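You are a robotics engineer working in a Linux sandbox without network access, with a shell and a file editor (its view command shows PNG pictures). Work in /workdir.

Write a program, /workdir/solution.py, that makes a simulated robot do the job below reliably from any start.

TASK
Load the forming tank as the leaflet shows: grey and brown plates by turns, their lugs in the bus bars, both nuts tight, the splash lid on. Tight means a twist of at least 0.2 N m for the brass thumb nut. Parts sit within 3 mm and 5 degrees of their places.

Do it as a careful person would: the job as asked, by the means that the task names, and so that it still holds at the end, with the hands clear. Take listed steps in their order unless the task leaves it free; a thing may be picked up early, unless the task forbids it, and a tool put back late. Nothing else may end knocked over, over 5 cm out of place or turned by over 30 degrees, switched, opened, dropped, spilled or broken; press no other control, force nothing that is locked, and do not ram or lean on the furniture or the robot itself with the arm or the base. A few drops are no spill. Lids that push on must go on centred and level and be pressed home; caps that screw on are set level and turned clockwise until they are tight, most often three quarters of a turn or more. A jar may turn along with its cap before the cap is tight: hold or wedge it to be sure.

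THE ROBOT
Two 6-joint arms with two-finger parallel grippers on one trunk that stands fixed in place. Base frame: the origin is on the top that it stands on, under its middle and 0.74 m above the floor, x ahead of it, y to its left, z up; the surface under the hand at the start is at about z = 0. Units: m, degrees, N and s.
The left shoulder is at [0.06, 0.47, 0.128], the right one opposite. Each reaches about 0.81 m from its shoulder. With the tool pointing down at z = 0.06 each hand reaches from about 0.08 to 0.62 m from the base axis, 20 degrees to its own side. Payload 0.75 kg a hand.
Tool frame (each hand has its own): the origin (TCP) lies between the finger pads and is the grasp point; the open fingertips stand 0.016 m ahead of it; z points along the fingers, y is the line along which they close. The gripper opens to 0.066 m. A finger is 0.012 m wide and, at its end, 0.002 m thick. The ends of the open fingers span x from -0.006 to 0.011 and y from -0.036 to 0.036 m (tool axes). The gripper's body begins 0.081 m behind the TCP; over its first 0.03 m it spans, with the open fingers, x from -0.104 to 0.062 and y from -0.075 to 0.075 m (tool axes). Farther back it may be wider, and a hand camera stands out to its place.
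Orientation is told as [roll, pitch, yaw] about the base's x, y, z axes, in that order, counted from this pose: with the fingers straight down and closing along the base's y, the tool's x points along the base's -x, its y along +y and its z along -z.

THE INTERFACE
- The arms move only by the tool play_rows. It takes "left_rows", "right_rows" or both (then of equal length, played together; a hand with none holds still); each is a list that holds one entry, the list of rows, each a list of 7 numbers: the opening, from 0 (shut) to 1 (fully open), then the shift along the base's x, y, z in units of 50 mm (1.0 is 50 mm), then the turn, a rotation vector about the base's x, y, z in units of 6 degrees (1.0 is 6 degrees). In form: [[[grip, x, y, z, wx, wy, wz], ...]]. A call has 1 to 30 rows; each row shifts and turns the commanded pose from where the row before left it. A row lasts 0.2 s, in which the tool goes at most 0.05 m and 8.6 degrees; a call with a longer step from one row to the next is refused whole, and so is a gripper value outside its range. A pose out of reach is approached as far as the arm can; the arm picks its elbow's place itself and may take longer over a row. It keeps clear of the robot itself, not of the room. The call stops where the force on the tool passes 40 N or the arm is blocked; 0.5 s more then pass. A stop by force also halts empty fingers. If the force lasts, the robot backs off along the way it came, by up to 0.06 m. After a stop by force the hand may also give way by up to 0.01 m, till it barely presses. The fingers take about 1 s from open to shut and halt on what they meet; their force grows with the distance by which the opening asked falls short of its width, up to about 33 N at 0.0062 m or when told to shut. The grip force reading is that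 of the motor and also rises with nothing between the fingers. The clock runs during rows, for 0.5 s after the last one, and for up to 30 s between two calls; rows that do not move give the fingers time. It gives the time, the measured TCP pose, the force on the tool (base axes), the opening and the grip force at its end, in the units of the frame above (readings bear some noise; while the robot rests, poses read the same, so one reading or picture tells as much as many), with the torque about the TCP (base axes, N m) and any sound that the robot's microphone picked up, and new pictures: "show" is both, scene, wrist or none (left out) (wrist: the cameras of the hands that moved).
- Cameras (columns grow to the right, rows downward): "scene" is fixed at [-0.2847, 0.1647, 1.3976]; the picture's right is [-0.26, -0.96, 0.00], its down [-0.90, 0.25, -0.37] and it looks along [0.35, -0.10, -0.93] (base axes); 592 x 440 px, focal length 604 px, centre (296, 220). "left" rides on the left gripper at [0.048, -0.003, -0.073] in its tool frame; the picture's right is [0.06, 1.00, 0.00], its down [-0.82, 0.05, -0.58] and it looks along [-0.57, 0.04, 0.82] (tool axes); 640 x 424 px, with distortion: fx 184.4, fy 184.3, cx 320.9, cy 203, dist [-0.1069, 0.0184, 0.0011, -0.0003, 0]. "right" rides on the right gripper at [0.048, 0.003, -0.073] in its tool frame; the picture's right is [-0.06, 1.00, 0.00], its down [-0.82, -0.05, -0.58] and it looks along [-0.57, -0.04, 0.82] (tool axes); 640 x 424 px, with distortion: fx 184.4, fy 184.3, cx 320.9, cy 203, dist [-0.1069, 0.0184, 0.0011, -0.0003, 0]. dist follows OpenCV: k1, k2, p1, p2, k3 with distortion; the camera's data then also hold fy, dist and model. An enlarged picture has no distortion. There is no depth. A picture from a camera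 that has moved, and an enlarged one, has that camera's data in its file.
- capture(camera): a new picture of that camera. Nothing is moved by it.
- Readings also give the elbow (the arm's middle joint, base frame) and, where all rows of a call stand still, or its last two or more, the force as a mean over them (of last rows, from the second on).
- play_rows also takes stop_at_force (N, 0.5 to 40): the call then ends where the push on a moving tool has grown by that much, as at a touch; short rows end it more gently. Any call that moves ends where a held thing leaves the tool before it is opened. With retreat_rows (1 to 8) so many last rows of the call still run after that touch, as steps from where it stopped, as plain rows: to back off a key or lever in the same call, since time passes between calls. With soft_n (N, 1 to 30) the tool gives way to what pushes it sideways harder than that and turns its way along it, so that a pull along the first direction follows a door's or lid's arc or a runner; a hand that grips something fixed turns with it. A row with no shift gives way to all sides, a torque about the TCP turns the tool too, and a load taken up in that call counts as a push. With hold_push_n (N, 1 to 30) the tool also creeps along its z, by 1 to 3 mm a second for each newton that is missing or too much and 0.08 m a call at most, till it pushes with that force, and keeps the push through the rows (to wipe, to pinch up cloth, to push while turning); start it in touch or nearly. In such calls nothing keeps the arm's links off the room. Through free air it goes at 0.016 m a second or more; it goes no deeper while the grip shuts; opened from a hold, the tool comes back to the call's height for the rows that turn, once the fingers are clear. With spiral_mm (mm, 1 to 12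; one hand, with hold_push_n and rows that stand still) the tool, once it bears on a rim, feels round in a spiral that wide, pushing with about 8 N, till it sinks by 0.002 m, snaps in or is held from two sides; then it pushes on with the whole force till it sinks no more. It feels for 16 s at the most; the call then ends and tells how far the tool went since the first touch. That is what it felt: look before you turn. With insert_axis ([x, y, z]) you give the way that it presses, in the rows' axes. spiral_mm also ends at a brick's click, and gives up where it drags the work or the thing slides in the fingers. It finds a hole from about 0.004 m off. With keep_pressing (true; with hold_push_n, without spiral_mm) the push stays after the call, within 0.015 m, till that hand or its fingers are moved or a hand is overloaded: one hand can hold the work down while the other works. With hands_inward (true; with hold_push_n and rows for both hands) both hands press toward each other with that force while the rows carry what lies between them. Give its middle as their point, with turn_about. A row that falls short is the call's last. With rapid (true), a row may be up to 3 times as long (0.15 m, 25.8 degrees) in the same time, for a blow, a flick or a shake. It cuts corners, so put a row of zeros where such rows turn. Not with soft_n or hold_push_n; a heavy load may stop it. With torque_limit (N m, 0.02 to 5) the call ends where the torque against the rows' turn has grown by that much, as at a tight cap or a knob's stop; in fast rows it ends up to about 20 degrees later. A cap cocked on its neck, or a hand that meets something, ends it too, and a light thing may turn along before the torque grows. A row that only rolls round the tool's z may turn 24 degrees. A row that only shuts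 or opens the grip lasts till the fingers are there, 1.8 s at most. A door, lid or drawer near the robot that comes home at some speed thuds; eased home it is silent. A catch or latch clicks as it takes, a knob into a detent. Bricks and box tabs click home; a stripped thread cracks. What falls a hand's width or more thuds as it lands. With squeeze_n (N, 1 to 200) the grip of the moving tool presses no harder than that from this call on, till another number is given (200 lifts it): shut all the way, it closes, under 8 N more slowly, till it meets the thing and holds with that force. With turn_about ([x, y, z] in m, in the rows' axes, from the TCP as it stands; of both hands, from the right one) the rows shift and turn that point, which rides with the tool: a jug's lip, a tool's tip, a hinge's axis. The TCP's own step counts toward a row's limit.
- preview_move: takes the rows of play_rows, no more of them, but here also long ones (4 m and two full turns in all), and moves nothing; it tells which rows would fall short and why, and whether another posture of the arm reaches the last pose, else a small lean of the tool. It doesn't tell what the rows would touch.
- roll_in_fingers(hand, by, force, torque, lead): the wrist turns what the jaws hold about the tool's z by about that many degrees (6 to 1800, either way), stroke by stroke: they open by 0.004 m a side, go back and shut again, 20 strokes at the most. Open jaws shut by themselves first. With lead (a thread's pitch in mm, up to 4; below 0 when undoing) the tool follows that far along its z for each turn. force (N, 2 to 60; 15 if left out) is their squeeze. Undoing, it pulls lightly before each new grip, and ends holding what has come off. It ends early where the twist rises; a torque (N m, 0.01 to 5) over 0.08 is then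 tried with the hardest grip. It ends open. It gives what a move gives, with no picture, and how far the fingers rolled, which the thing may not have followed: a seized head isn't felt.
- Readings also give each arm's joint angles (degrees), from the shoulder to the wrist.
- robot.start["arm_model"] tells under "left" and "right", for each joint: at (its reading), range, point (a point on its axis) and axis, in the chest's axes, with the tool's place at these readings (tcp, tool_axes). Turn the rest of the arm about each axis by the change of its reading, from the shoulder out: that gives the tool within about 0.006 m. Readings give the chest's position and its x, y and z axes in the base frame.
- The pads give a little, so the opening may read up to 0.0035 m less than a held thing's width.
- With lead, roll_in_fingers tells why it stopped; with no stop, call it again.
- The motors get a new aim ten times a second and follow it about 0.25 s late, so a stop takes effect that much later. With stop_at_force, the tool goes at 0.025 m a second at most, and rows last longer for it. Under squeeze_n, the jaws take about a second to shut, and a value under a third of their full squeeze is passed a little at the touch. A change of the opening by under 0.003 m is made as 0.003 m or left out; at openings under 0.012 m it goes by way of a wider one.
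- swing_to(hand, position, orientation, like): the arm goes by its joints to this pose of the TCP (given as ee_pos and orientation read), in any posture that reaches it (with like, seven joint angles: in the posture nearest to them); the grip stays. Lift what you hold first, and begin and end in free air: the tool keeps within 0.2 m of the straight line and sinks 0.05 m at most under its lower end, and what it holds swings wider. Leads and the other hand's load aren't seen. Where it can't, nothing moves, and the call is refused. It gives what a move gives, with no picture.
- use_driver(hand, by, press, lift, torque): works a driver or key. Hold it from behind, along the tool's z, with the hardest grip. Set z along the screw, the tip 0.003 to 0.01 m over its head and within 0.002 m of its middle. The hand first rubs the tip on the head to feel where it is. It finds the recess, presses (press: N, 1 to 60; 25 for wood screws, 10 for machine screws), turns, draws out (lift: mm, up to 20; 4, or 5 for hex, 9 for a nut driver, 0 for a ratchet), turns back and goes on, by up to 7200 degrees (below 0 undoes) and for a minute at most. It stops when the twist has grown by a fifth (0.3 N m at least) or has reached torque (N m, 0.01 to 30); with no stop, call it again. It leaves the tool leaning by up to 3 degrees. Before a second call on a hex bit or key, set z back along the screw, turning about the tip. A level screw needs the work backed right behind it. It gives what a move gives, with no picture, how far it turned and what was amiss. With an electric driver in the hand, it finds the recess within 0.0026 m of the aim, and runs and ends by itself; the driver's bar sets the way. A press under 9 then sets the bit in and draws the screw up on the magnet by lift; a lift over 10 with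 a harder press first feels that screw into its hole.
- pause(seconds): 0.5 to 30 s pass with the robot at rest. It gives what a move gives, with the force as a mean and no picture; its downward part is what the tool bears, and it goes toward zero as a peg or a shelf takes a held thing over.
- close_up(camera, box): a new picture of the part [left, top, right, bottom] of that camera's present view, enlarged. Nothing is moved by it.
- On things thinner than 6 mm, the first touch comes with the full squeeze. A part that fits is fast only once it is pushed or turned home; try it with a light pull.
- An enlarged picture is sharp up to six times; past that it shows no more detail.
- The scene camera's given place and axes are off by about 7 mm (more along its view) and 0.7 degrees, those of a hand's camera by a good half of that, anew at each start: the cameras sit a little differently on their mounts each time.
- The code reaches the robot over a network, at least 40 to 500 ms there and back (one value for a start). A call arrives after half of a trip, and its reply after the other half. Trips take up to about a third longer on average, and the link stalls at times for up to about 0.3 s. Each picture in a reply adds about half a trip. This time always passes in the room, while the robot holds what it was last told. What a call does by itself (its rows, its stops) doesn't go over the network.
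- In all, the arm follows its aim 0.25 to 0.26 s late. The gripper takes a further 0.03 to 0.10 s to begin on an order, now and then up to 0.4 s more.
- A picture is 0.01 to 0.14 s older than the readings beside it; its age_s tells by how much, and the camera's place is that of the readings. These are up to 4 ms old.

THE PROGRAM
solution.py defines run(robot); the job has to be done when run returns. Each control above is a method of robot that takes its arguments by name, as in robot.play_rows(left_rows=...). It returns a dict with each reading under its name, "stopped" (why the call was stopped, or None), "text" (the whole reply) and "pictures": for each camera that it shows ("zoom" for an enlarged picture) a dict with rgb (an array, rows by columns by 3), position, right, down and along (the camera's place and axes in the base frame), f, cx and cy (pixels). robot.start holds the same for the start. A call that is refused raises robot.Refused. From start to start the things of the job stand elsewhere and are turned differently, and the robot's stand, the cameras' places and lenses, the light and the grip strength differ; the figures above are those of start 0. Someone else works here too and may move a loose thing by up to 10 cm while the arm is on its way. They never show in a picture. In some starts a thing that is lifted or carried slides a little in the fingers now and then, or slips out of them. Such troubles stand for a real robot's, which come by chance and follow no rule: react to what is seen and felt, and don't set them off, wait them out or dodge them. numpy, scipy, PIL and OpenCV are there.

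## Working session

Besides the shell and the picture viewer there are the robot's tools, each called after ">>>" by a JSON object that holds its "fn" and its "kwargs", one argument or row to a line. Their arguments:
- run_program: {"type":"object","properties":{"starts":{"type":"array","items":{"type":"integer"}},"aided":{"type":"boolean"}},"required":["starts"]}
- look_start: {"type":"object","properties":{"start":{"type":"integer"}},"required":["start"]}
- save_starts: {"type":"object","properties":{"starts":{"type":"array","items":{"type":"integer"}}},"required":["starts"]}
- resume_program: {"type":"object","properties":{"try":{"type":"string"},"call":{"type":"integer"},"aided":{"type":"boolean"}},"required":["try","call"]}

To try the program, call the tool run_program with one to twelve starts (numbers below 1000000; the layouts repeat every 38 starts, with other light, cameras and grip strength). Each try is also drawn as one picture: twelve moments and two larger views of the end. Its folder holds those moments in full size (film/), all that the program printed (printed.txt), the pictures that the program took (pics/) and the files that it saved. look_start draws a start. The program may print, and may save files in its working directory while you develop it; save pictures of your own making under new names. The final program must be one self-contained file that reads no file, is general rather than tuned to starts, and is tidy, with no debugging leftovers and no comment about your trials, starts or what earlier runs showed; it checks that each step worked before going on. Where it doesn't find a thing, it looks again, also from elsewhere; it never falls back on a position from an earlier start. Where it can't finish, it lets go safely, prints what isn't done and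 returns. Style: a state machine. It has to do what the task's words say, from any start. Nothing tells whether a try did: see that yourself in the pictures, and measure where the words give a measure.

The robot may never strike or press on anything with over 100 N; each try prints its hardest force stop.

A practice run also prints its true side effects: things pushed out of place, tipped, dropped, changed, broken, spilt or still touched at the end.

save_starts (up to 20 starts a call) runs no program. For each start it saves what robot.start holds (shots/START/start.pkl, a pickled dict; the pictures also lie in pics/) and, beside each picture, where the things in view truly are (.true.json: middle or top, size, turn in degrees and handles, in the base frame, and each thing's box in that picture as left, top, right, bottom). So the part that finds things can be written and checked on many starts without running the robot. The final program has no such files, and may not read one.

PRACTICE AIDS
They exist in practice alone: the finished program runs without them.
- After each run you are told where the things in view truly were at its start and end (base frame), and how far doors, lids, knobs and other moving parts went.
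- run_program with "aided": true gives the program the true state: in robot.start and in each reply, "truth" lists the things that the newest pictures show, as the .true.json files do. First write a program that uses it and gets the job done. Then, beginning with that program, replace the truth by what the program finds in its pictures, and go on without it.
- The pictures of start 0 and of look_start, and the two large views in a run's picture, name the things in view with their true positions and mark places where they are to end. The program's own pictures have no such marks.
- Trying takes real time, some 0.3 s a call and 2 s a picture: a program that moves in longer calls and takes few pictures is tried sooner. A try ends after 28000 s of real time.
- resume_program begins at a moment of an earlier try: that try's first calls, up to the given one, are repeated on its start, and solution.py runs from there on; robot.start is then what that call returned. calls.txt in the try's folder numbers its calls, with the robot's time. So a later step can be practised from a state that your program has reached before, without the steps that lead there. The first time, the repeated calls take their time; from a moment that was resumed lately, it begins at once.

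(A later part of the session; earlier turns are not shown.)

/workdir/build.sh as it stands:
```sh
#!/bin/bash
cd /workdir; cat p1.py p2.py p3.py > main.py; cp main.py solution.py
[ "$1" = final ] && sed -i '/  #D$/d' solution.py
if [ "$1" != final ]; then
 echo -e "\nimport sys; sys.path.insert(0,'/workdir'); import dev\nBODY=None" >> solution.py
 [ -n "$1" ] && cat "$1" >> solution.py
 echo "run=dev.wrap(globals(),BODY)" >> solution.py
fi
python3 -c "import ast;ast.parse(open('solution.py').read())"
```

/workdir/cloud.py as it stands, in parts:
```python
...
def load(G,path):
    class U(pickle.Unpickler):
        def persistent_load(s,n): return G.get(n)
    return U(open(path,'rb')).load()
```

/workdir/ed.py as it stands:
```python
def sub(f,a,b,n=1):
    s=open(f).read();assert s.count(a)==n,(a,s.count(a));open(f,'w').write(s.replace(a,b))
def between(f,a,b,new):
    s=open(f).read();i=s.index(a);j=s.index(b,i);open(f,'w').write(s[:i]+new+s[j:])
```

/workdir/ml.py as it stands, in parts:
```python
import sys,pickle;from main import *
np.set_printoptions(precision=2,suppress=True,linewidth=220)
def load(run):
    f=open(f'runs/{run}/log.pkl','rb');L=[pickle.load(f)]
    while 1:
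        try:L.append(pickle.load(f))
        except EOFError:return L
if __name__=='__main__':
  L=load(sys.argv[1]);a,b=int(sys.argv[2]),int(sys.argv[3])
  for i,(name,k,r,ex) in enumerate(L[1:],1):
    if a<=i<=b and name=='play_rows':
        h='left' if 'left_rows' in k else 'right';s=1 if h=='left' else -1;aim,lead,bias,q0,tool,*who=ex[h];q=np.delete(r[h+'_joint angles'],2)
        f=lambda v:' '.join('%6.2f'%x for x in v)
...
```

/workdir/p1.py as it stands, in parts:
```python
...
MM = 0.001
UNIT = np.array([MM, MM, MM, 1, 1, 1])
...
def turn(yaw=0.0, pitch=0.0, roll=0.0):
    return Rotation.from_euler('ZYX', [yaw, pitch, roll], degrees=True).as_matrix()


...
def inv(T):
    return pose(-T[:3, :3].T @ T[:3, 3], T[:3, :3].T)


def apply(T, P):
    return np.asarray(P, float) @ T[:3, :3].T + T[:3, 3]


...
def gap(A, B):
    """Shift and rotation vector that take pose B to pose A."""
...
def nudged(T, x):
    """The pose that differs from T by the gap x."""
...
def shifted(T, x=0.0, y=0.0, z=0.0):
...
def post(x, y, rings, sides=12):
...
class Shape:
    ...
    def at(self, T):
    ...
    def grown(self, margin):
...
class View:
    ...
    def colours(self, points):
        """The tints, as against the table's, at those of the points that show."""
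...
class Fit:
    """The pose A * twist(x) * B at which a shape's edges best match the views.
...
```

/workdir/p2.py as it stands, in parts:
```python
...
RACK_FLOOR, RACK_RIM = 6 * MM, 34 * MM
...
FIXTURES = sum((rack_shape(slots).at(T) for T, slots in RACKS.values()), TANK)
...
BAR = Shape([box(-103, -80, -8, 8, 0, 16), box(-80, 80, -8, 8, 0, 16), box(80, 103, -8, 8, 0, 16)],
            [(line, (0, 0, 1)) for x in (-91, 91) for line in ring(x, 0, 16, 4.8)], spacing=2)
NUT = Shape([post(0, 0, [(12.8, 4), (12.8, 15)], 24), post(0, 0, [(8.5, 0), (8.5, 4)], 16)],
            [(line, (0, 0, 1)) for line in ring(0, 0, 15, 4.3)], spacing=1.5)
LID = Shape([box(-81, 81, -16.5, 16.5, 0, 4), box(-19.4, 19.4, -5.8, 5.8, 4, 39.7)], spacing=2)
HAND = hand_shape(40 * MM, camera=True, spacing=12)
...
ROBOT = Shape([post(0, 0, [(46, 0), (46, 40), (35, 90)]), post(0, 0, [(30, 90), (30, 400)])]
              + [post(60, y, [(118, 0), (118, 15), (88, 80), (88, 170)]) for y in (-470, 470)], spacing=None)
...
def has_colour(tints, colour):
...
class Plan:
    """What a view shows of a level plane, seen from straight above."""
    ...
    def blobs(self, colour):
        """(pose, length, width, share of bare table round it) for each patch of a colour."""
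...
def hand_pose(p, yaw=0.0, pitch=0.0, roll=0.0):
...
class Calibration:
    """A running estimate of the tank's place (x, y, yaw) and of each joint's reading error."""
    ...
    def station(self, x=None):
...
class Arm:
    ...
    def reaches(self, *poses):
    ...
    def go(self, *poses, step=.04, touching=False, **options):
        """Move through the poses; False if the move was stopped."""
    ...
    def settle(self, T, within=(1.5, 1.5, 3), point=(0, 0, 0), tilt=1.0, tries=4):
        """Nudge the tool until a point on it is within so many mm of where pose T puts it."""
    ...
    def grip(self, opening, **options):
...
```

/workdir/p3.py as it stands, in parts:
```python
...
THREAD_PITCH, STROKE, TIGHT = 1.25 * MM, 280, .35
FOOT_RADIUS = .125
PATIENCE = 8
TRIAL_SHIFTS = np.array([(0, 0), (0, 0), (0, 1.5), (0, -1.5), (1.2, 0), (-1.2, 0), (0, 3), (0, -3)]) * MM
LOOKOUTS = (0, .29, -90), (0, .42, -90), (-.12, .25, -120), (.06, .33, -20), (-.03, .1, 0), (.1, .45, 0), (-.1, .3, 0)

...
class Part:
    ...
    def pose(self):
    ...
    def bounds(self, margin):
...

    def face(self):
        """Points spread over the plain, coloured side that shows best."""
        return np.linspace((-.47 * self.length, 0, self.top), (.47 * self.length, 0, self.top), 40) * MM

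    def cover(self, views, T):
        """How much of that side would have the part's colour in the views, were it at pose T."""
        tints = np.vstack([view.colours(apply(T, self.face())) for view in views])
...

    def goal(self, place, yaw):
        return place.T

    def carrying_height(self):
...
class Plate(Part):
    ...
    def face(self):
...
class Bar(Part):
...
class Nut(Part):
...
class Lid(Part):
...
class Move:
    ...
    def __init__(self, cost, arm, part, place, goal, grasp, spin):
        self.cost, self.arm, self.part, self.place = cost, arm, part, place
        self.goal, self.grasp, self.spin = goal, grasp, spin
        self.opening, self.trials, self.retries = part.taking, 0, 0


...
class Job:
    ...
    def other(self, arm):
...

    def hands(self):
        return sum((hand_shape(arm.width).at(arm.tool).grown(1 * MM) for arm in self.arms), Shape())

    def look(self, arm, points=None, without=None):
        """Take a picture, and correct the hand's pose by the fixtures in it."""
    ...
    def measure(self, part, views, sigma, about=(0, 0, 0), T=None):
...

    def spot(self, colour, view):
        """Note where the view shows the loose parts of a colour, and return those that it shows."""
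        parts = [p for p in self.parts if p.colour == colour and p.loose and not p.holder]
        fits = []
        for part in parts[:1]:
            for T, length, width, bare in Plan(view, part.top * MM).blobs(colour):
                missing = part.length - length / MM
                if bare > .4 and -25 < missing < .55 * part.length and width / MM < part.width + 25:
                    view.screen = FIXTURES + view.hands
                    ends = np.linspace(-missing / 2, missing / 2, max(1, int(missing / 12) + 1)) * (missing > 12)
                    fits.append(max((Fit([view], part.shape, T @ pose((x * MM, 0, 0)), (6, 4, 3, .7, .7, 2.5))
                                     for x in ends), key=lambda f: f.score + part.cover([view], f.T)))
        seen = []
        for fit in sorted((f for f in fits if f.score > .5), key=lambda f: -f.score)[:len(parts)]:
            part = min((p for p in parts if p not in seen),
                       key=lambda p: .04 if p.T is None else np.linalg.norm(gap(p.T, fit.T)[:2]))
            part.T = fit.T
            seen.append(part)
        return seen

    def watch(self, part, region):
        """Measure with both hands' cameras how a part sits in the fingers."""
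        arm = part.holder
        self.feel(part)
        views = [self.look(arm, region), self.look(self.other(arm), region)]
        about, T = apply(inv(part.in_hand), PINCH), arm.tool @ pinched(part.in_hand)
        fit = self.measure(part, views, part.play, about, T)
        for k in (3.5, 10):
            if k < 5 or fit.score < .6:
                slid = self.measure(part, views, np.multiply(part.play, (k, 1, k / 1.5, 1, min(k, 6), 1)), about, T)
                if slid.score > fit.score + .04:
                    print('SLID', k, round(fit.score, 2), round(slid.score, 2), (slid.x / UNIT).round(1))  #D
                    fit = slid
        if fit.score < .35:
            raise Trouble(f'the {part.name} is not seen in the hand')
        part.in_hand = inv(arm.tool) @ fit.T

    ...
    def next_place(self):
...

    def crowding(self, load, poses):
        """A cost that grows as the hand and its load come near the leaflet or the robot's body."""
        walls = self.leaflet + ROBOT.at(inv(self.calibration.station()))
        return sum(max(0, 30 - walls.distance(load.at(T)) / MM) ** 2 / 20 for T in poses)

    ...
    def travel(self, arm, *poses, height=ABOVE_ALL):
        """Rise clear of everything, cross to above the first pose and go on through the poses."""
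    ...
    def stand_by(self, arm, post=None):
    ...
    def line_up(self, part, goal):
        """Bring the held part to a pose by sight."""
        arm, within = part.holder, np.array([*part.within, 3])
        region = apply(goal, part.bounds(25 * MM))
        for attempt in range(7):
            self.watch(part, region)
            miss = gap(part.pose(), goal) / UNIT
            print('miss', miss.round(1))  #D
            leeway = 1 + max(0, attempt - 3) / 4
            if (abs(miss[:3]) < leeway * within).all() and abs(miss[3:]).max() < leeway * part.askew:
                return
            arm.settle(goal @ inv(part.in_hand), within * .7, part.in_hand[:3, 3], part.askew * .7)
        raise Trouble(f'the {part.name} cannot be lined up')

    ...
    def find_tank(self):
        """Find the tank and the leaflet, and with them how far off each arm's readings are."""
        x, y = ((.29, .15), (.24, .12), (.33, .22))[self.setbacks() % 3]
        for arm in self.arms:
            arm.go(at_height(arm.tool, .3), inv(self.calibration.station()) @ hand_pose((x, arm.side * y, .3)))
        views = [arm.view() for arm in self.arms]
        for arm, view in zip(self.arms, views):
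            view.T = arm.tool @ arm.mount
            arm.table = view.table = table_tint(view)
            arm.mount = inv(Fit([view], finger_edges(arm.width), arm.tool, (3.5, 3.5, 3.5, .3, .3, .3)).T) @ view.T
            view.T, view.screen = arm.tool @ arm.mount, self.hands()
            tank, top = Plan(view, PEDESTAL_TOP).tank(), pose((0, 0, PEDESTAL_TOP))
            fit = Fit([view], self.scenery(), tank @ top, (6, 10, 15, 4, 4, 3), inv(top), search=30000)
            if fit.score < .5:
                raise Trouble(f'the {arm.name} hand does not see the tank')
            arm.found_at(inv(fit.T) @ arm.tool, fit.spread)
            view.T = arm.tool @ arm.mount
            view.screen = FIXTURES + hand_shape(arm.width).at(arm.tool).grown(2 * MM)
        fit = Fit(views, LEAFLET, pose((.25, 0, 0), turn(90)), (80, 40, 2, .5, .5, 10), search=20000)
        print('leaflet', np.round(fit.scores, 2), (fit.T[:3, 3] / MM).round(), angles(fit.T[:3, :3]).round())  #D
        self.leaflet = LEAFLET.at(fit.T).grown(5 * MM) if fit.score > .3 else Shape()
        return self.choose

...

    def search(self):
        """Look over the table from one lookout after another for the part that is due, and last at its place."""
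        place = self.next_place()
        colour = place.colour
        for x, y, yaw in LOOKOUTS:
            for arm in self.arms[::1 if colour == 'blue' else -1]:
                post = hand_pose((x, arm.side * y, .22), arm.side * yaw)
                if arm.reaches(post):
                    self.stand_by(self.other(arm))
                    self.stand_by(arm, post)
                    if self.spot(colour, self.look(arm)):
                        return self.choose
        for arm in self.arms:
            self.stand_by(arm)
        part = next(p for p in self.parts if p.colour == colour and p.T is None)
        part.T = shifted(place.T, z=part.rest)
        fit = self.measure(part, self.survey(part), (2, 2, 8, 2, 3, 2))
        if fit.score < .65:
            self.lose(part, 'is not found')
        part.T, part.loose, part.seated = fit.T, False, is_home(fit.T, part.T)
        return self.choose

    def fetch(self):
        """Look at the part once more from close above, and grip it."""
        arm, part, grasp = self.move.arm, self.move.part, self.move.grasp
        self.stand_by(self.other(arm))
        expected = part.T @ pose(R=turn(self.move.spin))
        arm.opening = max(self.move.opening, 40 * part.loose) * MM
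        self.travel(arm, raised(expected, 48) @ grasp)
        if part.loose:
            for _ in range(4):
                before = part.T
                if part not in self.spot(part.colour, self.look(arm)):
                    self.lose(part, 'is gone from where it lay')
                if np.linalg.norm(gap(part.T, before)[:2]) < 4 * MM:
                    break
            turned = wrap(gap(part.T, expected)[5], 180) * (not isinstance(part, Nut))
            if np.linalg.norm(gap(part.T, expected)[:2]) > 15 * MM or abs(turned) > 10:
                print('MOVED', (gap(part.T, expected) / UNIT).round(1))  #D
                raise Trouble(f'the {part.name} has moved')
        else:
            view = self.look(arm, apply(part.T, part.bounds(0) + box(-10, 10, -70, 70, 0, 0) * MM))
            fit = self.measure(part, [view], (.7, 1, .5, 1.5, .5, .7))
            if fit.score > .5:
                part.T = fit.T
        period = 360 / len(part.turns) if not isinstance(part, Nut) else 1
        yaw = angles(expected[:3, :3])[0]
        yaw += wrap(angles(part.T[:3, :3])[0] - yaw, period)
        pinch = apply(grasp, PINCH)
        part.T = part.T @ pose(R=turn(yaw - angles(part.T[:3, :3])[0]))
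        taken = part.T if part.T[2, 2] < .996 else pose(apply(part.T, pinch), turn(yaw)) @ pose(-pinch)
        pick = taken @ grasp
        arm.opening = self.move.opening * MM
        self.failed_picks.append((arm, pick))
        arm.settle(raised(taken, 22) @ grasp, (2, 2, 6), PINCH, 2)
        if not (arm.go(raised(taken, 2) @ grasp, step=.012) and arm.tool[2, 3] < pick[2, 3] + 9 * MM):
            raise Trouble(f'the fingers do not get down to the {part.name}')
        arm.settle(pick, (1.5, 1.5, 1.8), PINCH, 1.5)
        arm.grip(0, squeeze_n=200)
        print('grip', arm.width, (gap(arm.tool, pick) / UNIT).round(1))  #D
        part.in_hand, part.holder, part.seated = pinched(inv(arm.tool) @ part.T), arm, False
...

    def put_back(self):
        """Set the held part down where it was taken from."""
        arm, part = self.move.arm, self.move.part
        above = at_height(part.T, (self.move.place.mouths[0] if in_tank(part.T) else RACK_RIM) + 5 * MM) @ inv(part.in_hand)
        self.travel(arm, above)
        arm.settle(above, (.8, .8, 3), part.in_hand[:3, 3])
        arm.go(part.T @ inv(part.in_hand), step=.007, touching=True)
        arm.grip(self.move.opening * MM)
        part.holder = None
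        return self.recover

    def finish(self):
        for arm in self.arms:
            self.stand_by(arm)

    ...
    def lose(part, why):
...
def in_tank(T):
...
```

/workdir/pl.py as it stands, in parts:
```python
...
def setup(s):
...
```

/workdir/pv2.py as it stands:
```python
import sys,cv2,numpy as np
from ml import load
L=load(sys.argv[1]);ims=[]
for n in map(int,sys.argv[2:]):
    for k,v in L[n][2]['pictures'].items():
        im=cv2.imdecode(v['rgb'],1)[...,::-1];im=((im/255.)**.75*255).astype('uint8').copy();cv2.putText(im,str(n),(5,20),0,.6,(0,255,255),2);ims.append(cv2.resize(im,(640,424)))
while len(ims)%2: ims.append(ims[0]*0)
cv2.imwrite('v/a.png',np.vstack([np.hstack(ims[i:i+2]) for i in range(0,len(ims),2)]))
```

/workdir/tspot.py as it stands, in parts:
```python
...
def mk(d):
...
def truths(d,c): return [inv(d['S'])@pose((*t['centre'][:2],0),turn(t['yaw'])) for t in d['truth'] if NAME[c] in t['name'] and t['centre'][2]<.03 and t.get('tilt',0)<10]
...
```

```bash
cd /workdir; cat pl.py | head -30; ls shots | wc -l; python3 - <<'E'
import glob,json,numpy as np,collections
R=collections.defaultdict(list)
for d in sorted(glob.glob('shots/*')):
    T={}
    for f in glob.glob(d+'/pics/*.true.json')+glob.glob(d+'/*.true.json'):
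        j=json.load(open(f));j=j if isinstance(j,list) else j.get('things') or list(j.values())[0]
        for t in j: T[t['name']]=t
    tk=[t for n,t in T.items() if 'tank' in n]
    if not tk: continue
    c=np.array(tk[0].get('centre') or tk[0].get('top'))
    for n,t in T.items():
        if any(k in n for k in('bus','brass','splash')): R[n].append((round((t['centre'][0]-c[0])*1e3),round((t['centre'][1]-c[1])*1e3),round(t['yaw'])))
for n,v in R.items(): print(n,sorted(v,key=lambda p:p[1]))
E
```

```text
import json,glob,pickle,sys,time,main;from main import *
np.set_printoptions(precision=1,suppress=True,linewidth=220)
def truth(s):
    T={}
    for f in glob.glob(f'shots/{s}/pics/*.true.json'):
        for t in json.load(open(f))['things']: T[t['name'],tuple(t['centre'])]=t
    return list(T.values())
def setup(s):
    class R: start=pickle.load(open(f'shots/{s}/start.pkl','rb'))
    job=Job(R);tr=truth(s);job.parts=job.parts[:5];job.uncounted=[];job.leaflet=Shape()
    P=np.array([t['centre'] for t in tr if 'positive' in t['name']]);N=np.array([t['centre'] for t in tr if 'negative' in t['name']])
    y=(P[:,1].mean()+.25) if len(P)==4 else N[:,1].mean()-.26
    job.calibration.x[:2]=(P if len(P) else N)[0,0]*1e3+5,round((y*1e3-30)/50)*50+30
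    W=inv(job.calibration.station());nuts=iter(job.parts[3:5])
    for t in tr:
        T=W@pose((*t['centre'][:2],0),turn(t['yaw']))
        if 'bar' in t['name']: job.parts[t['name'][0]=='r'].T=T
        if 'lid' in t['name']: job.parts[2].T=T
        if 'nut' in t['name']: next(nuts).T=T
    lf=[t for t in tr if "leaflet" in t["name"]]
    if lf: job.leaflet=LEAFLET.at(W@pose((*lf[0]["centre"][:2],0),turn(90+wrap(lf[0]["yaw"]-90,180)))).grown(.005)
    for c,(rack,n) in RACKS.items():
        job.parts+=[Plate(c,PLATE,rack@pose((0,(k-(n-1)/2)*RACK_PITCH,RACK_FLOOR),turn(180*((k+(c=='brown'))%2)))) for k in range(n)]
    return job
if __name__=='__main__':
  main.print=lambda *a:None
  for s in map(int,sys.argv[2:]):
    job=setup(s);out=[];t=time.time()
    if sys.argv[1]=='l':
        for p in job.places[:9]:
38
red bus bar [(-503, -397, -106), (-435, -385, -85), (-331, -377, 108), (-363, -362, 86), (-442, -361, -129), (-454, -343, -179), (-416, -334, -102), (-481, -305, -115), (-486, -301, -128), (-557, -297, 136), (-473, -291, -92), (-436, -276, -28), (-447, -258, -74), (-448, -252, -84), (-496, -235, 46), (-421, -234, 116), (-322, -225, -105), (-480, -216, -144), (-507, -211, -52), (-449, -207, -61), (-494, -204, 144), (-364, -197, 128), (-388, -194, -116), (-525, -188, -110), (-395, -183, -86), (-430, -182, 108), (-420, -173, -36), (-397, -172, 113), (-427, -171, -27), (-371, -169, -58), (-423, -157, -15), (-434, -153, 45), (-533, -152, -19), (-421, -137, 122), (-567, -43, 107), (-451, -26, -125)]
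blue bus bar [(-459, 57, -80), (-476, 71, -64), (-567, 91, -127), (-497, 97, -51), (-417, 103, 111), (-398, 107, -35), (-367, 119, 101), (-474, 121, -176), (-438, 131, -74), (-465, 141, -85), (-490, 148, 67), (-414, 149, 85), (-445, 152, 88), (-457, 152, -143), (-507, 166, 81), (-429, 178, -38), (-513, 188, 87), (-529, 198, 45), (-417, 200, 114), (-353, 222, -72), (-499, 225, -13), (-513, 228, 117), (-453, 253, -122), (-405, 255, 65), (-526, 262, -11), (-410, 270, -97), (-441, 277, 116), (-385, 289, -112), (-359, 291, 71), (-414, 301, -47), (-392, 306, 32), (-496, 323, 149), (-391, 327, 41), (-392, 343, 78), (-390, 362, 115), (-371, 370, 102)]
splash lid [(-332, -163, -62), (-382, -158, -83), (-407, -155, -76), (-331, -129, -92), (-311, -128, -88), (-363, -126, -101), (-346, -119, -89), (-356, -115, -87), (-324, -114, -82), (-395, -108, -103), (-422, -67, -89), (-423, -51, -106), (-389, -45, -108), (-413, -44, 98), (-400, -41, -73), (-329, -26, -103), (-367, -18, -80), (-416, 7, -96), (-348, 11, -82), (-385, 12, -87), (-335, 16, -96), (-360, 27, -86), (-354, 27, 93), (-313, 36, -81), (-403, 48, -92), (-345, 55, -108), (-349, 58, -114), (-334, 69, -80), (-332, 73, -88), (-391, 77, -85), (-342, 89, -80), (-419, 104, -74), (-357, 118, -85), (-396, 119, -60), (-339, 122, -88), (-325, 151, -94)]
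brass thumb nut [(-190, -568, 19), (-255, -525, 129), (-320, -518, -33), (-96, -511, 39), (-213, -508, -118), (-208, -483, -66), (-200, -473, -143), (-247, -470, -20), (-123, -468, 169), (-250, -452, 133), (-245, -444, 70), (-270, -434, 57), (-304, -429, -11), (-223, -402, -130), (-163, -393, -114), (-169, -382, 163), (-87, -381, 71), (-199, -364, -79), (-80, -343, -81), (-254, -342, -69), (-302, -340, -175), (-378, -335, -80), (-24, -331, -39), (-94, -329, -103), (-232, -317, 100), (-223, -313, -73), (-209, -311, -117), (-167, -309, 140), (-183, -307, 4), (-203, -297, -128), (-99, -295, -158), (-114, -292, 19), (-264, -292, 8), (-81, -282, 149), (-29, -274, -39), (-259, -249, -47)]
```

```bash
cd /workdir; python3 - <<'E'
import pl,cv2,numpy as np
from main import *
im=np.full((600,1300,3),255,'uint8')
def px(P): P=np.asarray(P)[...,:2]*1e3;return np.stack([650-P[...,1],280-P[...,0]],-1).round().astype(int)
for s in range(38):
    j=pl.setup(s)
    for p,c in zip(j.parts[:5],[(255,0,0),(0,0,255),(0,160,0),(0,180,220),(0,180,220)]):
        if p.T is None: continue
        a,b=px(apply(p.T,[(-p.length/2e3,0,0),(p.length/2e3,0,0)]))
        cv2.line(im,tuple(a),tuple(b),c,1 if p.length>30 else 5)
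for q in px(FIXTURES.edges[:,0]): im[q[1],q[0]]=0
for x,y,yaw in LOOKOUTS:
    for s in(1,-1): cv2.circle(im,tuple(px((x,s*y))),6,(255,0,255),2)
for s in(1,-1): cv2.circle(im,tuple(px((.06-.31,s*.47-.03))),118,(128,128,128),1)
cv2.imwrite('v/a.png',im)
E
```

```text
(no output)
```

View /workdir/v/a.png

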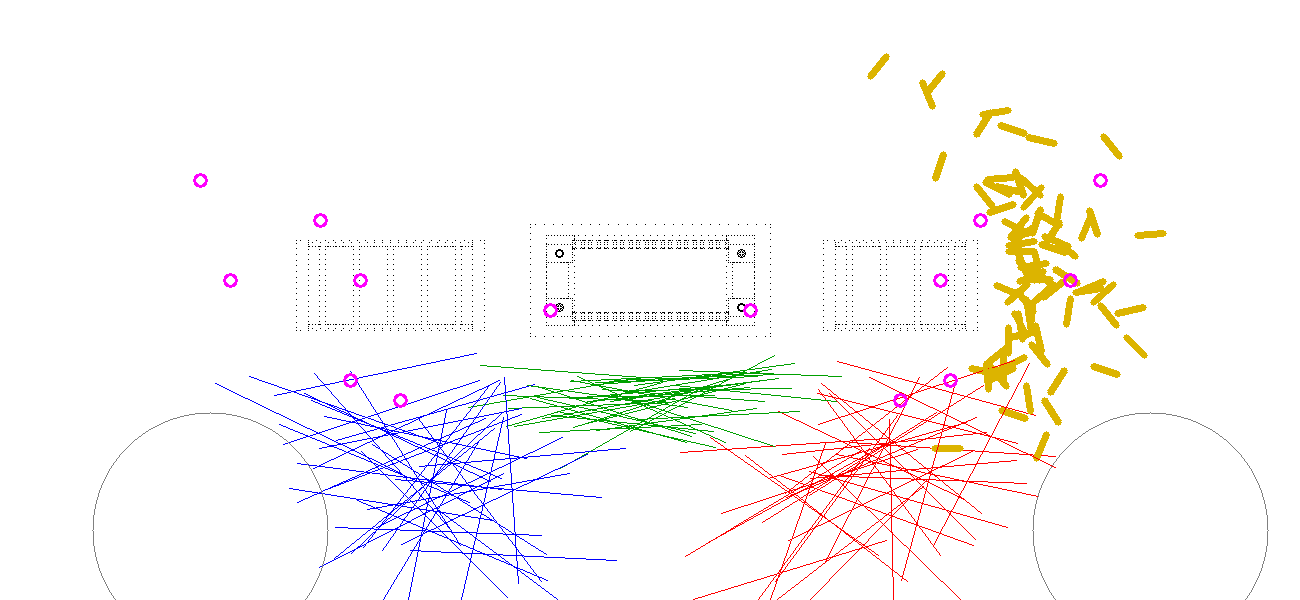

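```bash
cd /workdir; cp p1.py p1_c6.py; cp p2.py p2_c6.py; cp p3.py p3_c6.py; cat ed.py; python3 - <<'E'
from ed import *
f='p3.py'
between(f,'    def spot(self, colour, view):','    def watch(self, part, region):','''    def spot(self, colour, view, whole=True):
        """Note where the view shows loose parts of a colour nearby (whole ones only, or halves too), and return them."""
        parts = [p for p in self.parts if p.colour == colour and p.loose and not p.holder]
        view.screen, fits = FIXTURES + view.hands + self.body(), []
        for part in parts[:1]:
            for T, length, width, bare in Plan(view, part.top * MM).blobs(colour):
                missing = part.length - length / MM
                sized = -25 < missing < (15 if whole else .55 * part.length) and width / MM < part.width + 25
                if sized and bare > .4 and np.linalg.norm(gap(T, view.T)[:2]) < SIGHT:
                    ends = np.linspace(-missing / 2, missing / 2, max(1, int(missing / 12) + 1)) * (missing > 12)
                    fits.append(max((Fit([view], part.shape, T @ pose((x * MM, 0, 0)), (6, 4, 3, .7, .7, 2.5))
                                     for x in ends), key=lambda f: f.score + part.cover([view], f.T)))
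        seen = []
        for fit in sorted((f for f in fits if f.score > .5), key=lambda f: -f.score)[:len(parts)]:
            part = min((p for p in parts if p not in seen),
                       key=lambda p: .04 if p.T is None else np.linalg.norm(gap(p.T, fit.T)[:2]))
            part.T = fit.T
            seen.append(part)
        return seen

    def confirm(self, part, view):
        """Refine a loose part's pose; False if the view shows that it does not lie there."""
        fit = self.measure(part, [view], (5, 4, 2, .7, .7, 2.5))
        part.T = fit.T
        view.screen += self.body()
        cover = part.cover([view], fit.T)
        view.screen += part.shape.at(fit.T).grown(3 * MM)
        beyond = [(s * (part.length / 2 + d), 0, 0) for s in (-1, 1) for d in range(12, 37, 4)]
        runs_on = has_colour(view.colours(apply(fit.T, np.array(beyond) * MM)), part.colour).sum()
        print('confirm', round(fit.score, 2), round(cover, 2), runs_on, (fit.x / UNIT).round(1))  #D
        return fit.score > .45 and cover > .7 and runs_on < 3

''')
sub(f,'''    def hands(self):''','''    def body(self):
        return ROBOT.at(inv(self.calibration.station()))

    def hands(self):''')
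sub(f,"walls = self.leaflet + ROBOT.at(inv(self.calibration.station()))","walls = self.leaflet + self.body()")
sub(f,"FOOT_RADIUS = .125\n","FOOT_RADIUS, SIGHT = .125, .35\n")
sub(f,'''    def goal(self, place, yaw):
        return place.T @ pose(R=turn(yaw))
''','''    def face(self):
        return post(0, 0, [(9, 15)], 24) * MM

    def goal(self, place, yaw):
        return place.T @ pose(R=turn(yaw))
''')
between(f,'    def search(self):','        for arm in self.arms:\n            self.stand_by(arm)\n        part = next','''    def search(self):
        """Look over the table from one lookout after another for the part that is due, and last at its place."""
        place = self.next_place()
        part = next(p for p in self.parts if p.colour == place.colour and p.T is None)
        lookouts = self.lookouts(part)
        for whole in True, False:
            for arm, T in lookouts[:4] if whole else lookouts:
                self.stand_by(self.other(arm))
                self.stand_by(arm, T)
                if self.spot(part.colour, self.look(arm), whole):
                    return self.choose
''')
sub(f,"        part = next(p for p in self.parts if p.colour == colour and p.T is None)\n","")
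sub(f,'''    def crowding(self, load, poses):''','''    def lookouts(self, part):
        """(arm, pose) from which to look for a loose part: above the spot where it was last known, then all round."""
        arms = self.arms[::1 if part.colour == 'blue' else -1]
        found = [(arm, hand_pose((x, arm.side * y, .22), arm.side * yaw)) for arm in arms for x, y, yaw in LOOKOUTS]
        if part.last is not None:
            arm = self.arms[bool(part.last[1, 3] < 0)]
            spots = np.linspace(part.last[:2, 3], (0, arm.side * .29), 3, endpoint=False)
            found = [(arm, hand_pose((x, y, .22), -90 * arm.side)) for x, y in spots] + found
        return [(arm, T) for arm, T in found if arm.reaches(T) and self.crowding(HAND, [T]) < 5]

    def crowding(self, load, poses):''')
sub(f,"LOOKOUTS = (0, .29, -90), (0, .42, -90), (-.12, .25, -120), (.06, .33, -20), (-.03, .1, 0), (.1, .45, 0), (-.1, .3, 0)",
 "LOOKOUTS = (-.16, .22, -90), (0, .42, -90), (-.1, .05, -90), (.1, .35, -20), (0, .29, -90), (.1, .48, 0), (-.1, .3, 0)")
between(f,'''        if part.loose:
            for _ in range(4):''','''        else:
            view = self.look(arm, apply(part.T, part.bounds(0)''','''        if part.loose:
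            for _ in range(3):
                before = part.T
                if not self.confirm(part, self.look(arm)):
                    self.lose(part, 'is gone from where it lay')
                if np.linalg.norm(gap(part.T, before)[:2]) < 4 * MM:
                    break
''')
sub(f,'''            self.watch(part, region)
            miss = gap(part.pose(), goal) / UNIT
''','''            before = part.in_hand
            self.watch(part, region)
            part.in_hand = nudged(before, gap(part.in_hand, before) / (1 + (attempt > 1)))
            miss = gap(part.pose(), goal) / UNIT
''')
sub(f,"part.in_hand[:3, 3], part.askew * .7)","part.in_hand[:3, 3], part.askew * .7, tries=7)")
between(f,'    def put_back(self):','    def finish(self):','''    def put_back(self):
        """Set the held part down as it was taken."""
        arm, part = self.move.arm, self.move.part
        lift = (self.move.place.mouths[0] if in_tank(part.T) else RACK_RIM) + 5 * MM - part.T[2, 3]
        self.travel(arm, shifted(self.move.pick, z=lift))
        arm.settle(shifted(self.move.pick, z=lift), (.8, .8, 3), part.in_hand[:3, 3])
        arm.go(self.move.pick, step=.007, touching=True)
        arm.grip(self.move.opening * MM)
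        part.holder = None
        return self.recover

''')
sub(f,"        pick = taken @ grasp\n","        pick = self.move.pick = taken @ grasp\n")
sub(f,"self.opening, self.trials, self.retries = part.taking, 0, 0","self.opening, self.pick, self.trials, self.retries = part.taking, None, 0, 0")
E
./build.sh; cat > tconf.py <<'E'
import sys,main;from tspot import *
main.print=lambda *a:out.append(a[1:4])
rng=np.random.default_rng(0)
for c in sys.argv[1].split(','):
  for d in D:
    if d['who']!='fetch': continue
    tr=truths(d,c);v=mk(d);tr=[t for t in tr if np.linalg.norm(gap(t,d['tools'][d['hand']])[:2])<.07]
    if not tr: continue
    j=Job.__new__(Job);j.calibration=Calibration();j.calibration.x[:2]=d['S'][:2,3]*1e3
    p={'blue':Bar('blue',BAR),'red':Bar('red',BAR),'green':Lid('green',LID),'brass':Nut('brass',NUT)}[c];j.parts=[p];out=[];res=[]
    for dx in (0,30,-30,60,-60):
        p.T=tr[0]@pose((dx*MM+rng.normal()*.003,rng.normal()*.003,0),turn(rng.normal()*1.5));ok=j.confirm(p,v);e=(inv(tr[0])@p.T)[:2,3]/MM
        res.append('%s(%.0f,%.0f)'%('Y' if ok else 'n',*e) if ok or dx==0 else '-')
    print(d['run'],d['n'],c,'%.2f %.2f %d'%out[0],*res,flush=True)
E
(python3 tconf.py blue,green > /tmp/a.txt & python3 tconf.py red,brass > /tmp/b.txt; wait); cat /tmp/a.txt /tmp/b.txt > /tmp/c.txt; wc -l /tmp/c.txt; awk '$7 !~ /^Y/ || $4<.6 || $5<.85 || $6>0 || $8$9$10$11!="----"' /tmp/c.txt
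```

```text
def sub(f,a,b,n=1):
    s=open(f).read();assert s.count(a)==n,(a,s.count(a));open(f,'w').write(s.replace(a,b))
def between(f,a,b,new):
    s=open(f).read();i=s.index(a);j=s.index(b,i);open(f,'w').write(s[:i]+new+s[j:])
200 /tmp/c.txt
018_start12 272 blue 0.66 0.97 0 Y(-4,0) Y(20,0) Y(-15,0) - -
018_start12 273 blue 0.66 0.97 0 Y(-4,0) Y(20,-0) Y(-14,0) - -
018_start14 272 blue 0.76 0.86 0 Y(-0,0) Y(23,0) Y(-28,0) - Y(-51,0)
018_start15 255 blue 0.86 1.00 0 Y(-1,0) - Y(-30,0) - -
018_start15 256 blue 0.85 1.00 0 Y(-1,1) Y(27,1) Y(-24,1) - -
018_start17 263 blue 0.86 1.00 0 Y(-2,-2) Y(22,-2) - - -
018_start18 284 blue 0.87 0.98 0 Y(1,0) - Y(-28,0) - -
018_start18 286 blue 0.88 1.00 0 Y(2,0) Y(24,1) - - -
018_start20 327 blue 0.87 1.00 0 Y(3,1) Y(21,1) Y(-32,1) Y(60,1) -
018_start20 328 blue 0.86 1.00 0 Y(1,1) Y(25,1) Y(-28,1) Y(52,1) -
018_start20 329 blue 0.88 1.00 0 Y(1,1) Y(33,1) Y(-26,1) Y(59,1) Y(-58,1)
018_start20 331 blue 0.87 1.00 0 Y(0,0) Y(29,0) Y(-25,0) - Y(-61,0)
018_start20 332 blue 0.86 1.00 0 Y(2,0) Y(21,1) Y(-26,0) - -
018_start20 334 blue 0.86 1.00 0 Y(1,1) Y(32,1) Y(-29,1) Y(69,1) -
018_start20 335 blue 0.88 1.00 0 Y(2,1) Y(27,0) Y(-34,0) Y(55,0) -
018_start20 336 blue 0.86 1.00 0 Y(1,0) Y(29,0) Y(-30,0) Y(58,0) Y(-58,0)
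018_start20 337 blue 0.86 1.00 0 Y(1,0) Y(26,0) Y(-31,0) Y(60,0) Y(-59,-0)
018_start20 339 blue 0.84 1.00 0 Y(3,0) Y(20,0) Y(-25,-0) - -
018_start22 251 blue 0.88 1.00 0 Y(0,1) Y(26,1) Y(-33,1) - -
018_start22 252 blue 0.87 1.00 0 Y(1,1) Y(17,1) Y(-26,1) - -
018_start22 259 blue 0.85 1.00 0 Y(0,0) - Y(-24,0) - -
018_start5 264 blue 0.85 1.00 0 Y(1,1) - Y(-25,2) - Y(-52,2)
018_start5 265 blue 0.85 1.00 0 Y(-1,2) - Y(-23,2) - Y(-57,2)
018_start9 265 blue 0.87 1.00 0 Y(-2,-2) Y(22,-2) - - -
018_start9 266 blue 0.88 0.97 0 Y(-1,-2) Y(22,-2) - - -
020_start14 277 blue 0.78 0.61 0 n(3,-0) - - - Y(-62,0)
020_start14 278 blue 0.66 0.64 0 n(3,-0) - Y(-26,-0) - Y(-57,-0)
020_start16 331 blue 0.88 1.00 0 Y(-2,2) Y(29,2) Y(-31,1) Y(58,2) Y(-52,1)
020_start30 267 blue 0.83 1.00 0 Y(2,-0) Y(25,-0) - - -
020_start5 283 blue 0.85 1.00 0 Y(1,1) - Y(-30,2) - Y(-54,2)
020_start5 284 blue 0.86 1.00 0 Y(0,2) - Y(-32,2) - -
020_start5 288 blue 0.86 1.00 0 Y(-0,1) - Y(-25,1) - -
020_start7 271 blue 0.85 0.97 0 Y(-1,3) - Y(-24,2) - -
020_start7 272 blue 0.84 1.00 0 Y(-1,2) - Y(-24,2) - -
022_start19 284 blue 0.86 1.00 0 Y(-0,-0) Y(25,-1) - - -
022_start23 278 blue 0.87 1.00 0 Y(0,1) Y(30,0) - - -
022_start25 254 blue 0.89 1.00 0 Y(5,-1) Y(32,-1) - - -
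022_start25 255 blue 0.86 1.00 0 Y(6,-0) Y(24,-0) - - -
022_start25 259 blue 0.90 0.97 0 Y(2,-1) Y(25,-1) - - -
022_start25 260 blue 0.89 0.97 0 Y(2,-1) Y(26,-1) - - -
022_start27 249 blue 0.88 1.00 0 Y(-1,0) - Y(-24,0) - -
022_start28 254 blue 0.82 1.00 0 Y(0,1) Y(24,0) - - -
022_start29 256 blue 0.66 1.00 0 Y(-4,-1) - Y(-28,-1) - -
022_start29 257 blue 0.67 1.00 0 Y(-3,-1) - Y(-29,-2) - -
022_start31 249 blue 0.82 1.00 0 Y(-0,1) Y(24,1) - Y(54,1) -
022_start31 250 blue 0.81 0.97 0 Y(-0,1) Y(33,1) - - -
022_start31 254 blue 0.89 1.00 0 Y(-0,1) Y(24,1) - - -
022_start33 262 blue 0.87 1.00 0 Y(0,0) Y(28,0) - - -
022_start34 347 blue 0.85 1.00 0 Y(1,1) Y(24,1) Y(-25,1) Y(59,1) -
022_start35 262 blue 0.87 1.00 0 Y(0,0) - Y(-25,0) - -
022_start36 283 blue 0.65 1.00 0 Y(-7,-1) - Y(-31,-1) - -
022_start36 290 blue 0.81 1.00 0 Y(-1,0) Y(22,0) Y(-29,-0) - Y(-63,-1)
022_start36 291 blue 0.81 1.00 0 Y(-0,-0) Y(22,0) Y(-24,-0) - Y(-59,-1)
022_start37 265 blue 0.86 1.00 0 Y(2,-0) Y(25,-0) - Y(55,-1) -
022_start37 266 blue 0.88 1.00 0 Y(2,-0) Y(26,-0) - Y(58,-1) -
022_start37 270 blue 0.88 1.00 0 Y(1,-0) Y(26,-0) - - -
018_start12 528 green 0.87 1.00 0 Y(-0,-0) Y(-0,-0) - - -
018_start14 530 green 0.84 1.00 0 Y(-0,-0) Y(24,-0) - - -
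018_start14 531 green 0.82 1.00 0 Y(-0,-0) Y(13,-0) - - -
018_start17 537 green 0.85 1.00 0 Y(-1,-1) Y(-1,-1) - - -
018_start5 550 green 0.79 1.00 0 Y(1,0) Y(20,-0) - - -
018_start5 551 green 0.79 1.00 0 Y(1,-0) Y(1,-0) - - -
018_start9 699 green 0.77 1.00 0 Y(0,0) Y(18,0) - - -
018_start9 700 green 0.77 1.00 0 Y(0,0) Y(18,0) - - -
020_start16 609 green 0.78 1.00 0 Y(-0,2) - Y(-12,2) - -
020_start5 581 green 0.81 1.00 0 Y(1,0) Y(19,0) - - -
020_start5 582 green 0.82 1.00 0 Y(1,0) Y(1,0) - - -
020_start7 526 green 0.81 1.00 0 Y(0,-1) - Y(-10,-1) - -
022_start19 562 green 0.80 1.00 0 Y(-0,-1) - Y(-13,-1) - -
022_start27 511 green 0.84 1.00 0 Y(-0,-0) Y(18,-0) - - -
022_start28 508 green 0.86 1.00 0 Y(-1,0) Y(-0,0) Y(-15,0) - -
022_start29 498 green 0.78 1.00 0 Y(1,0) Y(10,0) - - -
022_start31 495 green 0.83 1.00 0 Y(-0,0) Y(17,0) - - -
022_start34 599 green 0.80 1.00 0 Y(-0,0) - Y(-20,0) - -
022_start35 498 green 0.87 1.00 0 Y(-0,0) - Y(-16,0) - -
018_start12 302 red 0.92 1.00 0 Y(1,-1) - Y(-24,-0) - -
018_start12 303 red 0.92 1.00 0 Y(0,-1) - Y(-25,-1) - -
018_start14 293 red 0.79 1.00 0 Y(1,1) Y(31,1) - - -
018_start14 294 red 0.80 1.00 0 Y(0,0) Y(35,1) - Y(53,0) -
018_start14 295 red 0.78 1.00 0 Y(0,0) Y(26,0) - Y(53,0) -
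018_start14 296 red 0.77 1.00 0 Y(-0,0) Y(25,0) - Y(58,0) -
018_start14 298 red 0.89 1.00 0 Y(-1,-0) Y(25,-0) - - -
018_start15 315 red 0.90 1.00 0 Y(-0,0) - Y(-23,0) - -
018_start17 289 red 0.89 1.00 0 Y(-1,-2) Y(24,-2) Y(-26,-1) - -
018_start17 290 red 0.89 1.00 0 Y(-1,-2) Y(22,-2) Y(-26,-1) - -
018_start18 309 red 0.87 1.00 0 Y(4,-4) Y(29,-4) Y(-29,-4) - Y(-64,-3)
018_start18 310 red 0.92 1.00 0 Y(2,-2) Y(33,-2) Y(-30,-2) - Y(-54,-2)
018_start18 312 red 0.93 1.00 0 Y(1,-2) Y(27,-2) Y(-29,-2) Y(59,-2) -
018_start18 313 red 0.93 1.00 0 Y(2,-2) Y(26,-2) Y(-31,-2) Y(61,-2) -
018_start18 314 red 0.90 1.00 0 Y(1,-2) Y(27,-2) Y(-30,-2) - -
018_start18 315 red 0.91 1.00 0 Y(2,-2) Y(26,-2) Y(-31,-2) Y(55,-2) -
018_start20 366 red 0.91 0.97 0 Y(4,1) Y(28,1) - - -
018_start20 367 red 0.92 1.00 0 Y(4,1) Y(21,1) - - -
018_start22 281 red 0.91 1.00 0 Y(2,-0) - Y(-26,-0) - Y(-55,0)
018_start22 282 red 0.91 1.00 0 Y(1,-0) - Y(-32,0) - Y(-53,0)
018_start22 284 red 0.92 1.00 0 Y(0,-0) Y(10,-0) Y(-24,-0) - -
018_start5 302 red 0.89 1.00 0 Y(0,2) Y(25,2) - - -
018_start5 303 red 0.89 1.00 0 Y(1,3) Y(24,3) - - -
018_start9 288 red 0.90 1.00 0 Y(-3,1) Y(23,1) Y(-20,1) - -
018_start9 289 red 0.89 1.00 0 Y(-2,2) Y(24,1) Y(-27,2) - -
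020_start14 312 red 0.89 1.00 0 Y(0,-1) Y(27,-1) - - -
020_start16 377 red 0.88 1.00 0 Y(-0,1) - Y(-24,1) - -
020_start16 378 red 0.90 1.00 0 Y(-1,1) - Y(-25,1) - -
020_start30 299 red 0.90 0.98 0 Y(5,-5) Y(27,-5) - - -
020_start30 300 red 0.91 0.95 0 Y(5,-5) Y(29,-5) - - -
020_start5 331 red 0.90 1.00 0 Y(0,1) Y(26,1) - - -
020_start7 304 red 0.92 1.00 0 Y(1,0) Y(26,0) - - -
022_start19 352 red 0.91 1.00 0 Y(-2,-3) - Y(-25,-3) - -
022_start23 303 red 0.91 1.00 0 Y(-2,-2) - Y(-25,-1) - -
022_start25 296 red 0.89 1.00 0 Y(-8,4) - Y(-25,4) - -
022_start25 297 red 0.88 1.00 0 Y(-8,4) - Y(-27,4) - -
022_start27 271 red 0.92 1.00 0 Y(-1,-1) Y(31,-1) - - -
022_start28 285 red 0.88 1.00 0 Y(1,0) - Y(-31,1) - -
022_start29 289 red 0.89 1.00 0 Y(0,-1) Y(25,-1) Y(-23,-1) - -
022_start31 280 red 0.90 1.00 0 Y(-2,-0) - Y(-25,0) - -
022_start33 288 red 0.89 1.00 0 Y(-1,1) - Y(-24,1) - -
022_start34 386 red 0.90 1.00 0 Y(1,-2) Y(25,-2) - - -
022_start35 287 red 0.91 1.00 0 Y(-1,-0) - Y(-24,-0) - -
022_start37 302 red 0.92 1.00 0 Y(-1,0) - Y(-25,0) - -
018_start12 337 brass 0.93 1.00 0 Y(1,-3) Y(1,-4) - - -
018_start14 336 brass 0.89 1.00 0 Y(-1,-1) Y(0,-1) - - -
018_start14 434 brass 0.85 1.00 0 Y(-0,0) Y(0,0) Y(-1,0) - -
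018_start15 337 brass 0.94 1.00 0 Y(0,2) Y(1,1) - Y(76,15) -
018_start15 434 brass 0.87 1.00 0 Y(1,0) Y(1,0) - - -
018_start17 434 brass 0.85 1.00 0 Y(1,2) Y(1,1) - - -
018_start20 393 brass 0.93 1.00 0 Y(2,0) - Y(-61,-6) - Y(-62,-5)
018_start22 403 brass 0.95 1.00 0 Y(-1,1) Y(-1,1) - - -
018_start5 439 brass 0.85 1.00 0 Y(-2,0) Y(-1,0) - - -
018_start9 606 brass 0.79 1.00 0 Y(1,-1) Y(2,-1) - - -
020_start14 433 brass 0.89 1.00 0 Y(-3,0) Y(-3,1) - - -
020_start16 413 brass 0.93 1.00 0 Y(-1,2) Y(0,2) - - -
020_start30 322 brass 0.88 1.00 0 Y(-1,2) Y(-1,1) - - -
020_start5 444 brass 0.87 1.00 0 Y(-3,-1) - Y(-4,-0) - -
020_start7 331 brass 0.90 1.00 0 Y(-2,2) Y(-1,2) - - -
022_start23 337 brass 0.95 1.00 0 Y(1,2) Y(2,1) - - -
022_start25 360 brass 0.92 1.00 0 Y(3,-5) Y(4,-6) - - -
022_start25 361 brass 0.92 1.00 0 Y(3,-6) Y(4,-6) - - -
022_start31 393 brass 0.96 1.00 0 Y(4,1) Y(4,1) - - -
022_start31 394 brass 0.94 1.00 0 Y(3,2) Y(3,2) - - -
022_start35 313 brass 0.93 1.00 0 Y(-1,0) - - Y(70,2) -
```

```bash
cd /workdir; python3 pv2.py 020_start14 277 278; python3 - <<'E'
from tspot import *
for d in D:
    if d['run']=='020_start14' and d['n'] in (277,):
        v=mk(d);T=truths(d,'blue')[0];p=Bar('blue',BAR);t=v.colours(apply(T,p.face()));print(np.degrees(np.arctan2(t[:,1],t[:,0])),np.hypot(*t.T).round(2)*100,d['table'])
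E
```

```text
[118.7 118.7 118.2 118.9 116.5 116.  113.7 110.7 111.8 108.3 109.7 107.2 104.4 101.8 103.1 101.   99.5  95.5  94.4  97.3  91.8  93.2  88.9  86.8  87.3  82.8  82.8  76.1  71.3  71.8  77.7  83.5  82.
 105.2  88.1] [47. 48. 48. 46. 46. 42. 40. 39. 38. 37. 33. 33. 30. 28. 27. 25. 25. 25. 24. 23. 22. 21. 19. 19. 17. 16. 16. 14. 14. 15. 15. 15. 17. 40. 17.] [-0.1  0.1]
```

View /workdir/v/a.png

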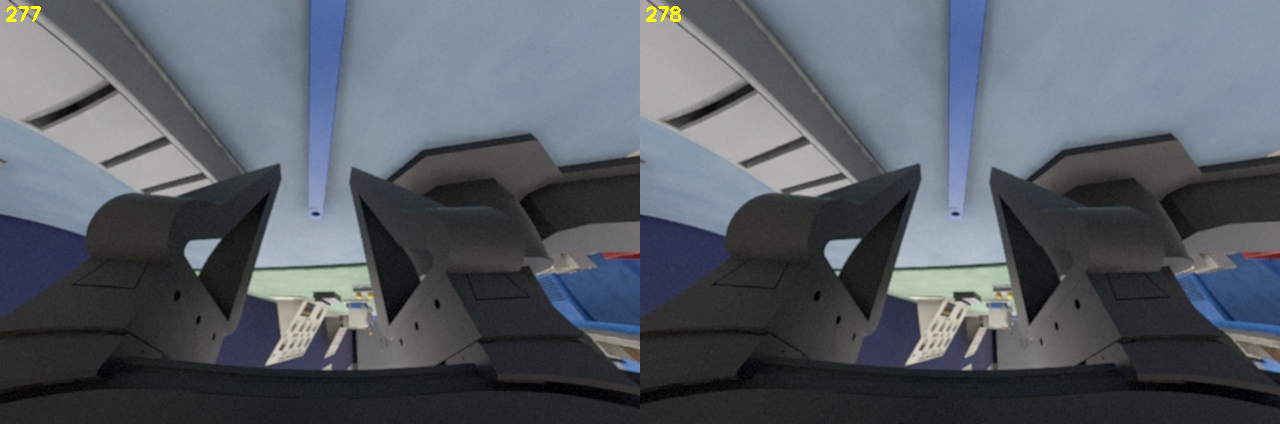

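```bash
cd /workdir; sed -i 's/return fit.score > .45 and cover > .7 and runs_on < 3/return fit.score > .5 and cover > .45 and runs_on < 3/' p3.py; ./build.sh; cat st.py
```

```text
import sys,re,glob,numpy as np,collections
np.set_printoptions(precision=2,suppress=True,linewidth=200)
D=collections.defaultdict(list)
nums=lambda l:[float(x) for x in re.findall(r'-?\d+\.?\d*',l.split('] ',1)[1])]
for r in sys.argv[1:]:
  for f in glob.glob(f'runs/{r}_*/log.txt'):
    k=None;n=0
    for l in open(f):
        if 'MOVE ' in l: k=l.split()[5]
        if 'miss' in l and 'Trouble' not in l: n+=1
        if 'lower' in l and n: D[k,'looks'].append([n]);n=0
        if 'CHECK' in l: D[k,'check'].append(nums(l))
        if 'entered' in l: D[k,'entered'].append(nums(l))
        if '] grip' in l: D[k,'grip'].append(np.multiply(nums(l),[1e3]+[1]*6))
        if 'twist' in l: D['nut','twist'].append(np.abs(nums(l)))
        if '] nut' in l: D['nut','see'].append(nums(l))
for k,v in sorted(D.items()):
    v=np.array(v);print(k,len(v),'mean',v.mean(0),'\n     min',v.min(0),'max',v.max(0))
```

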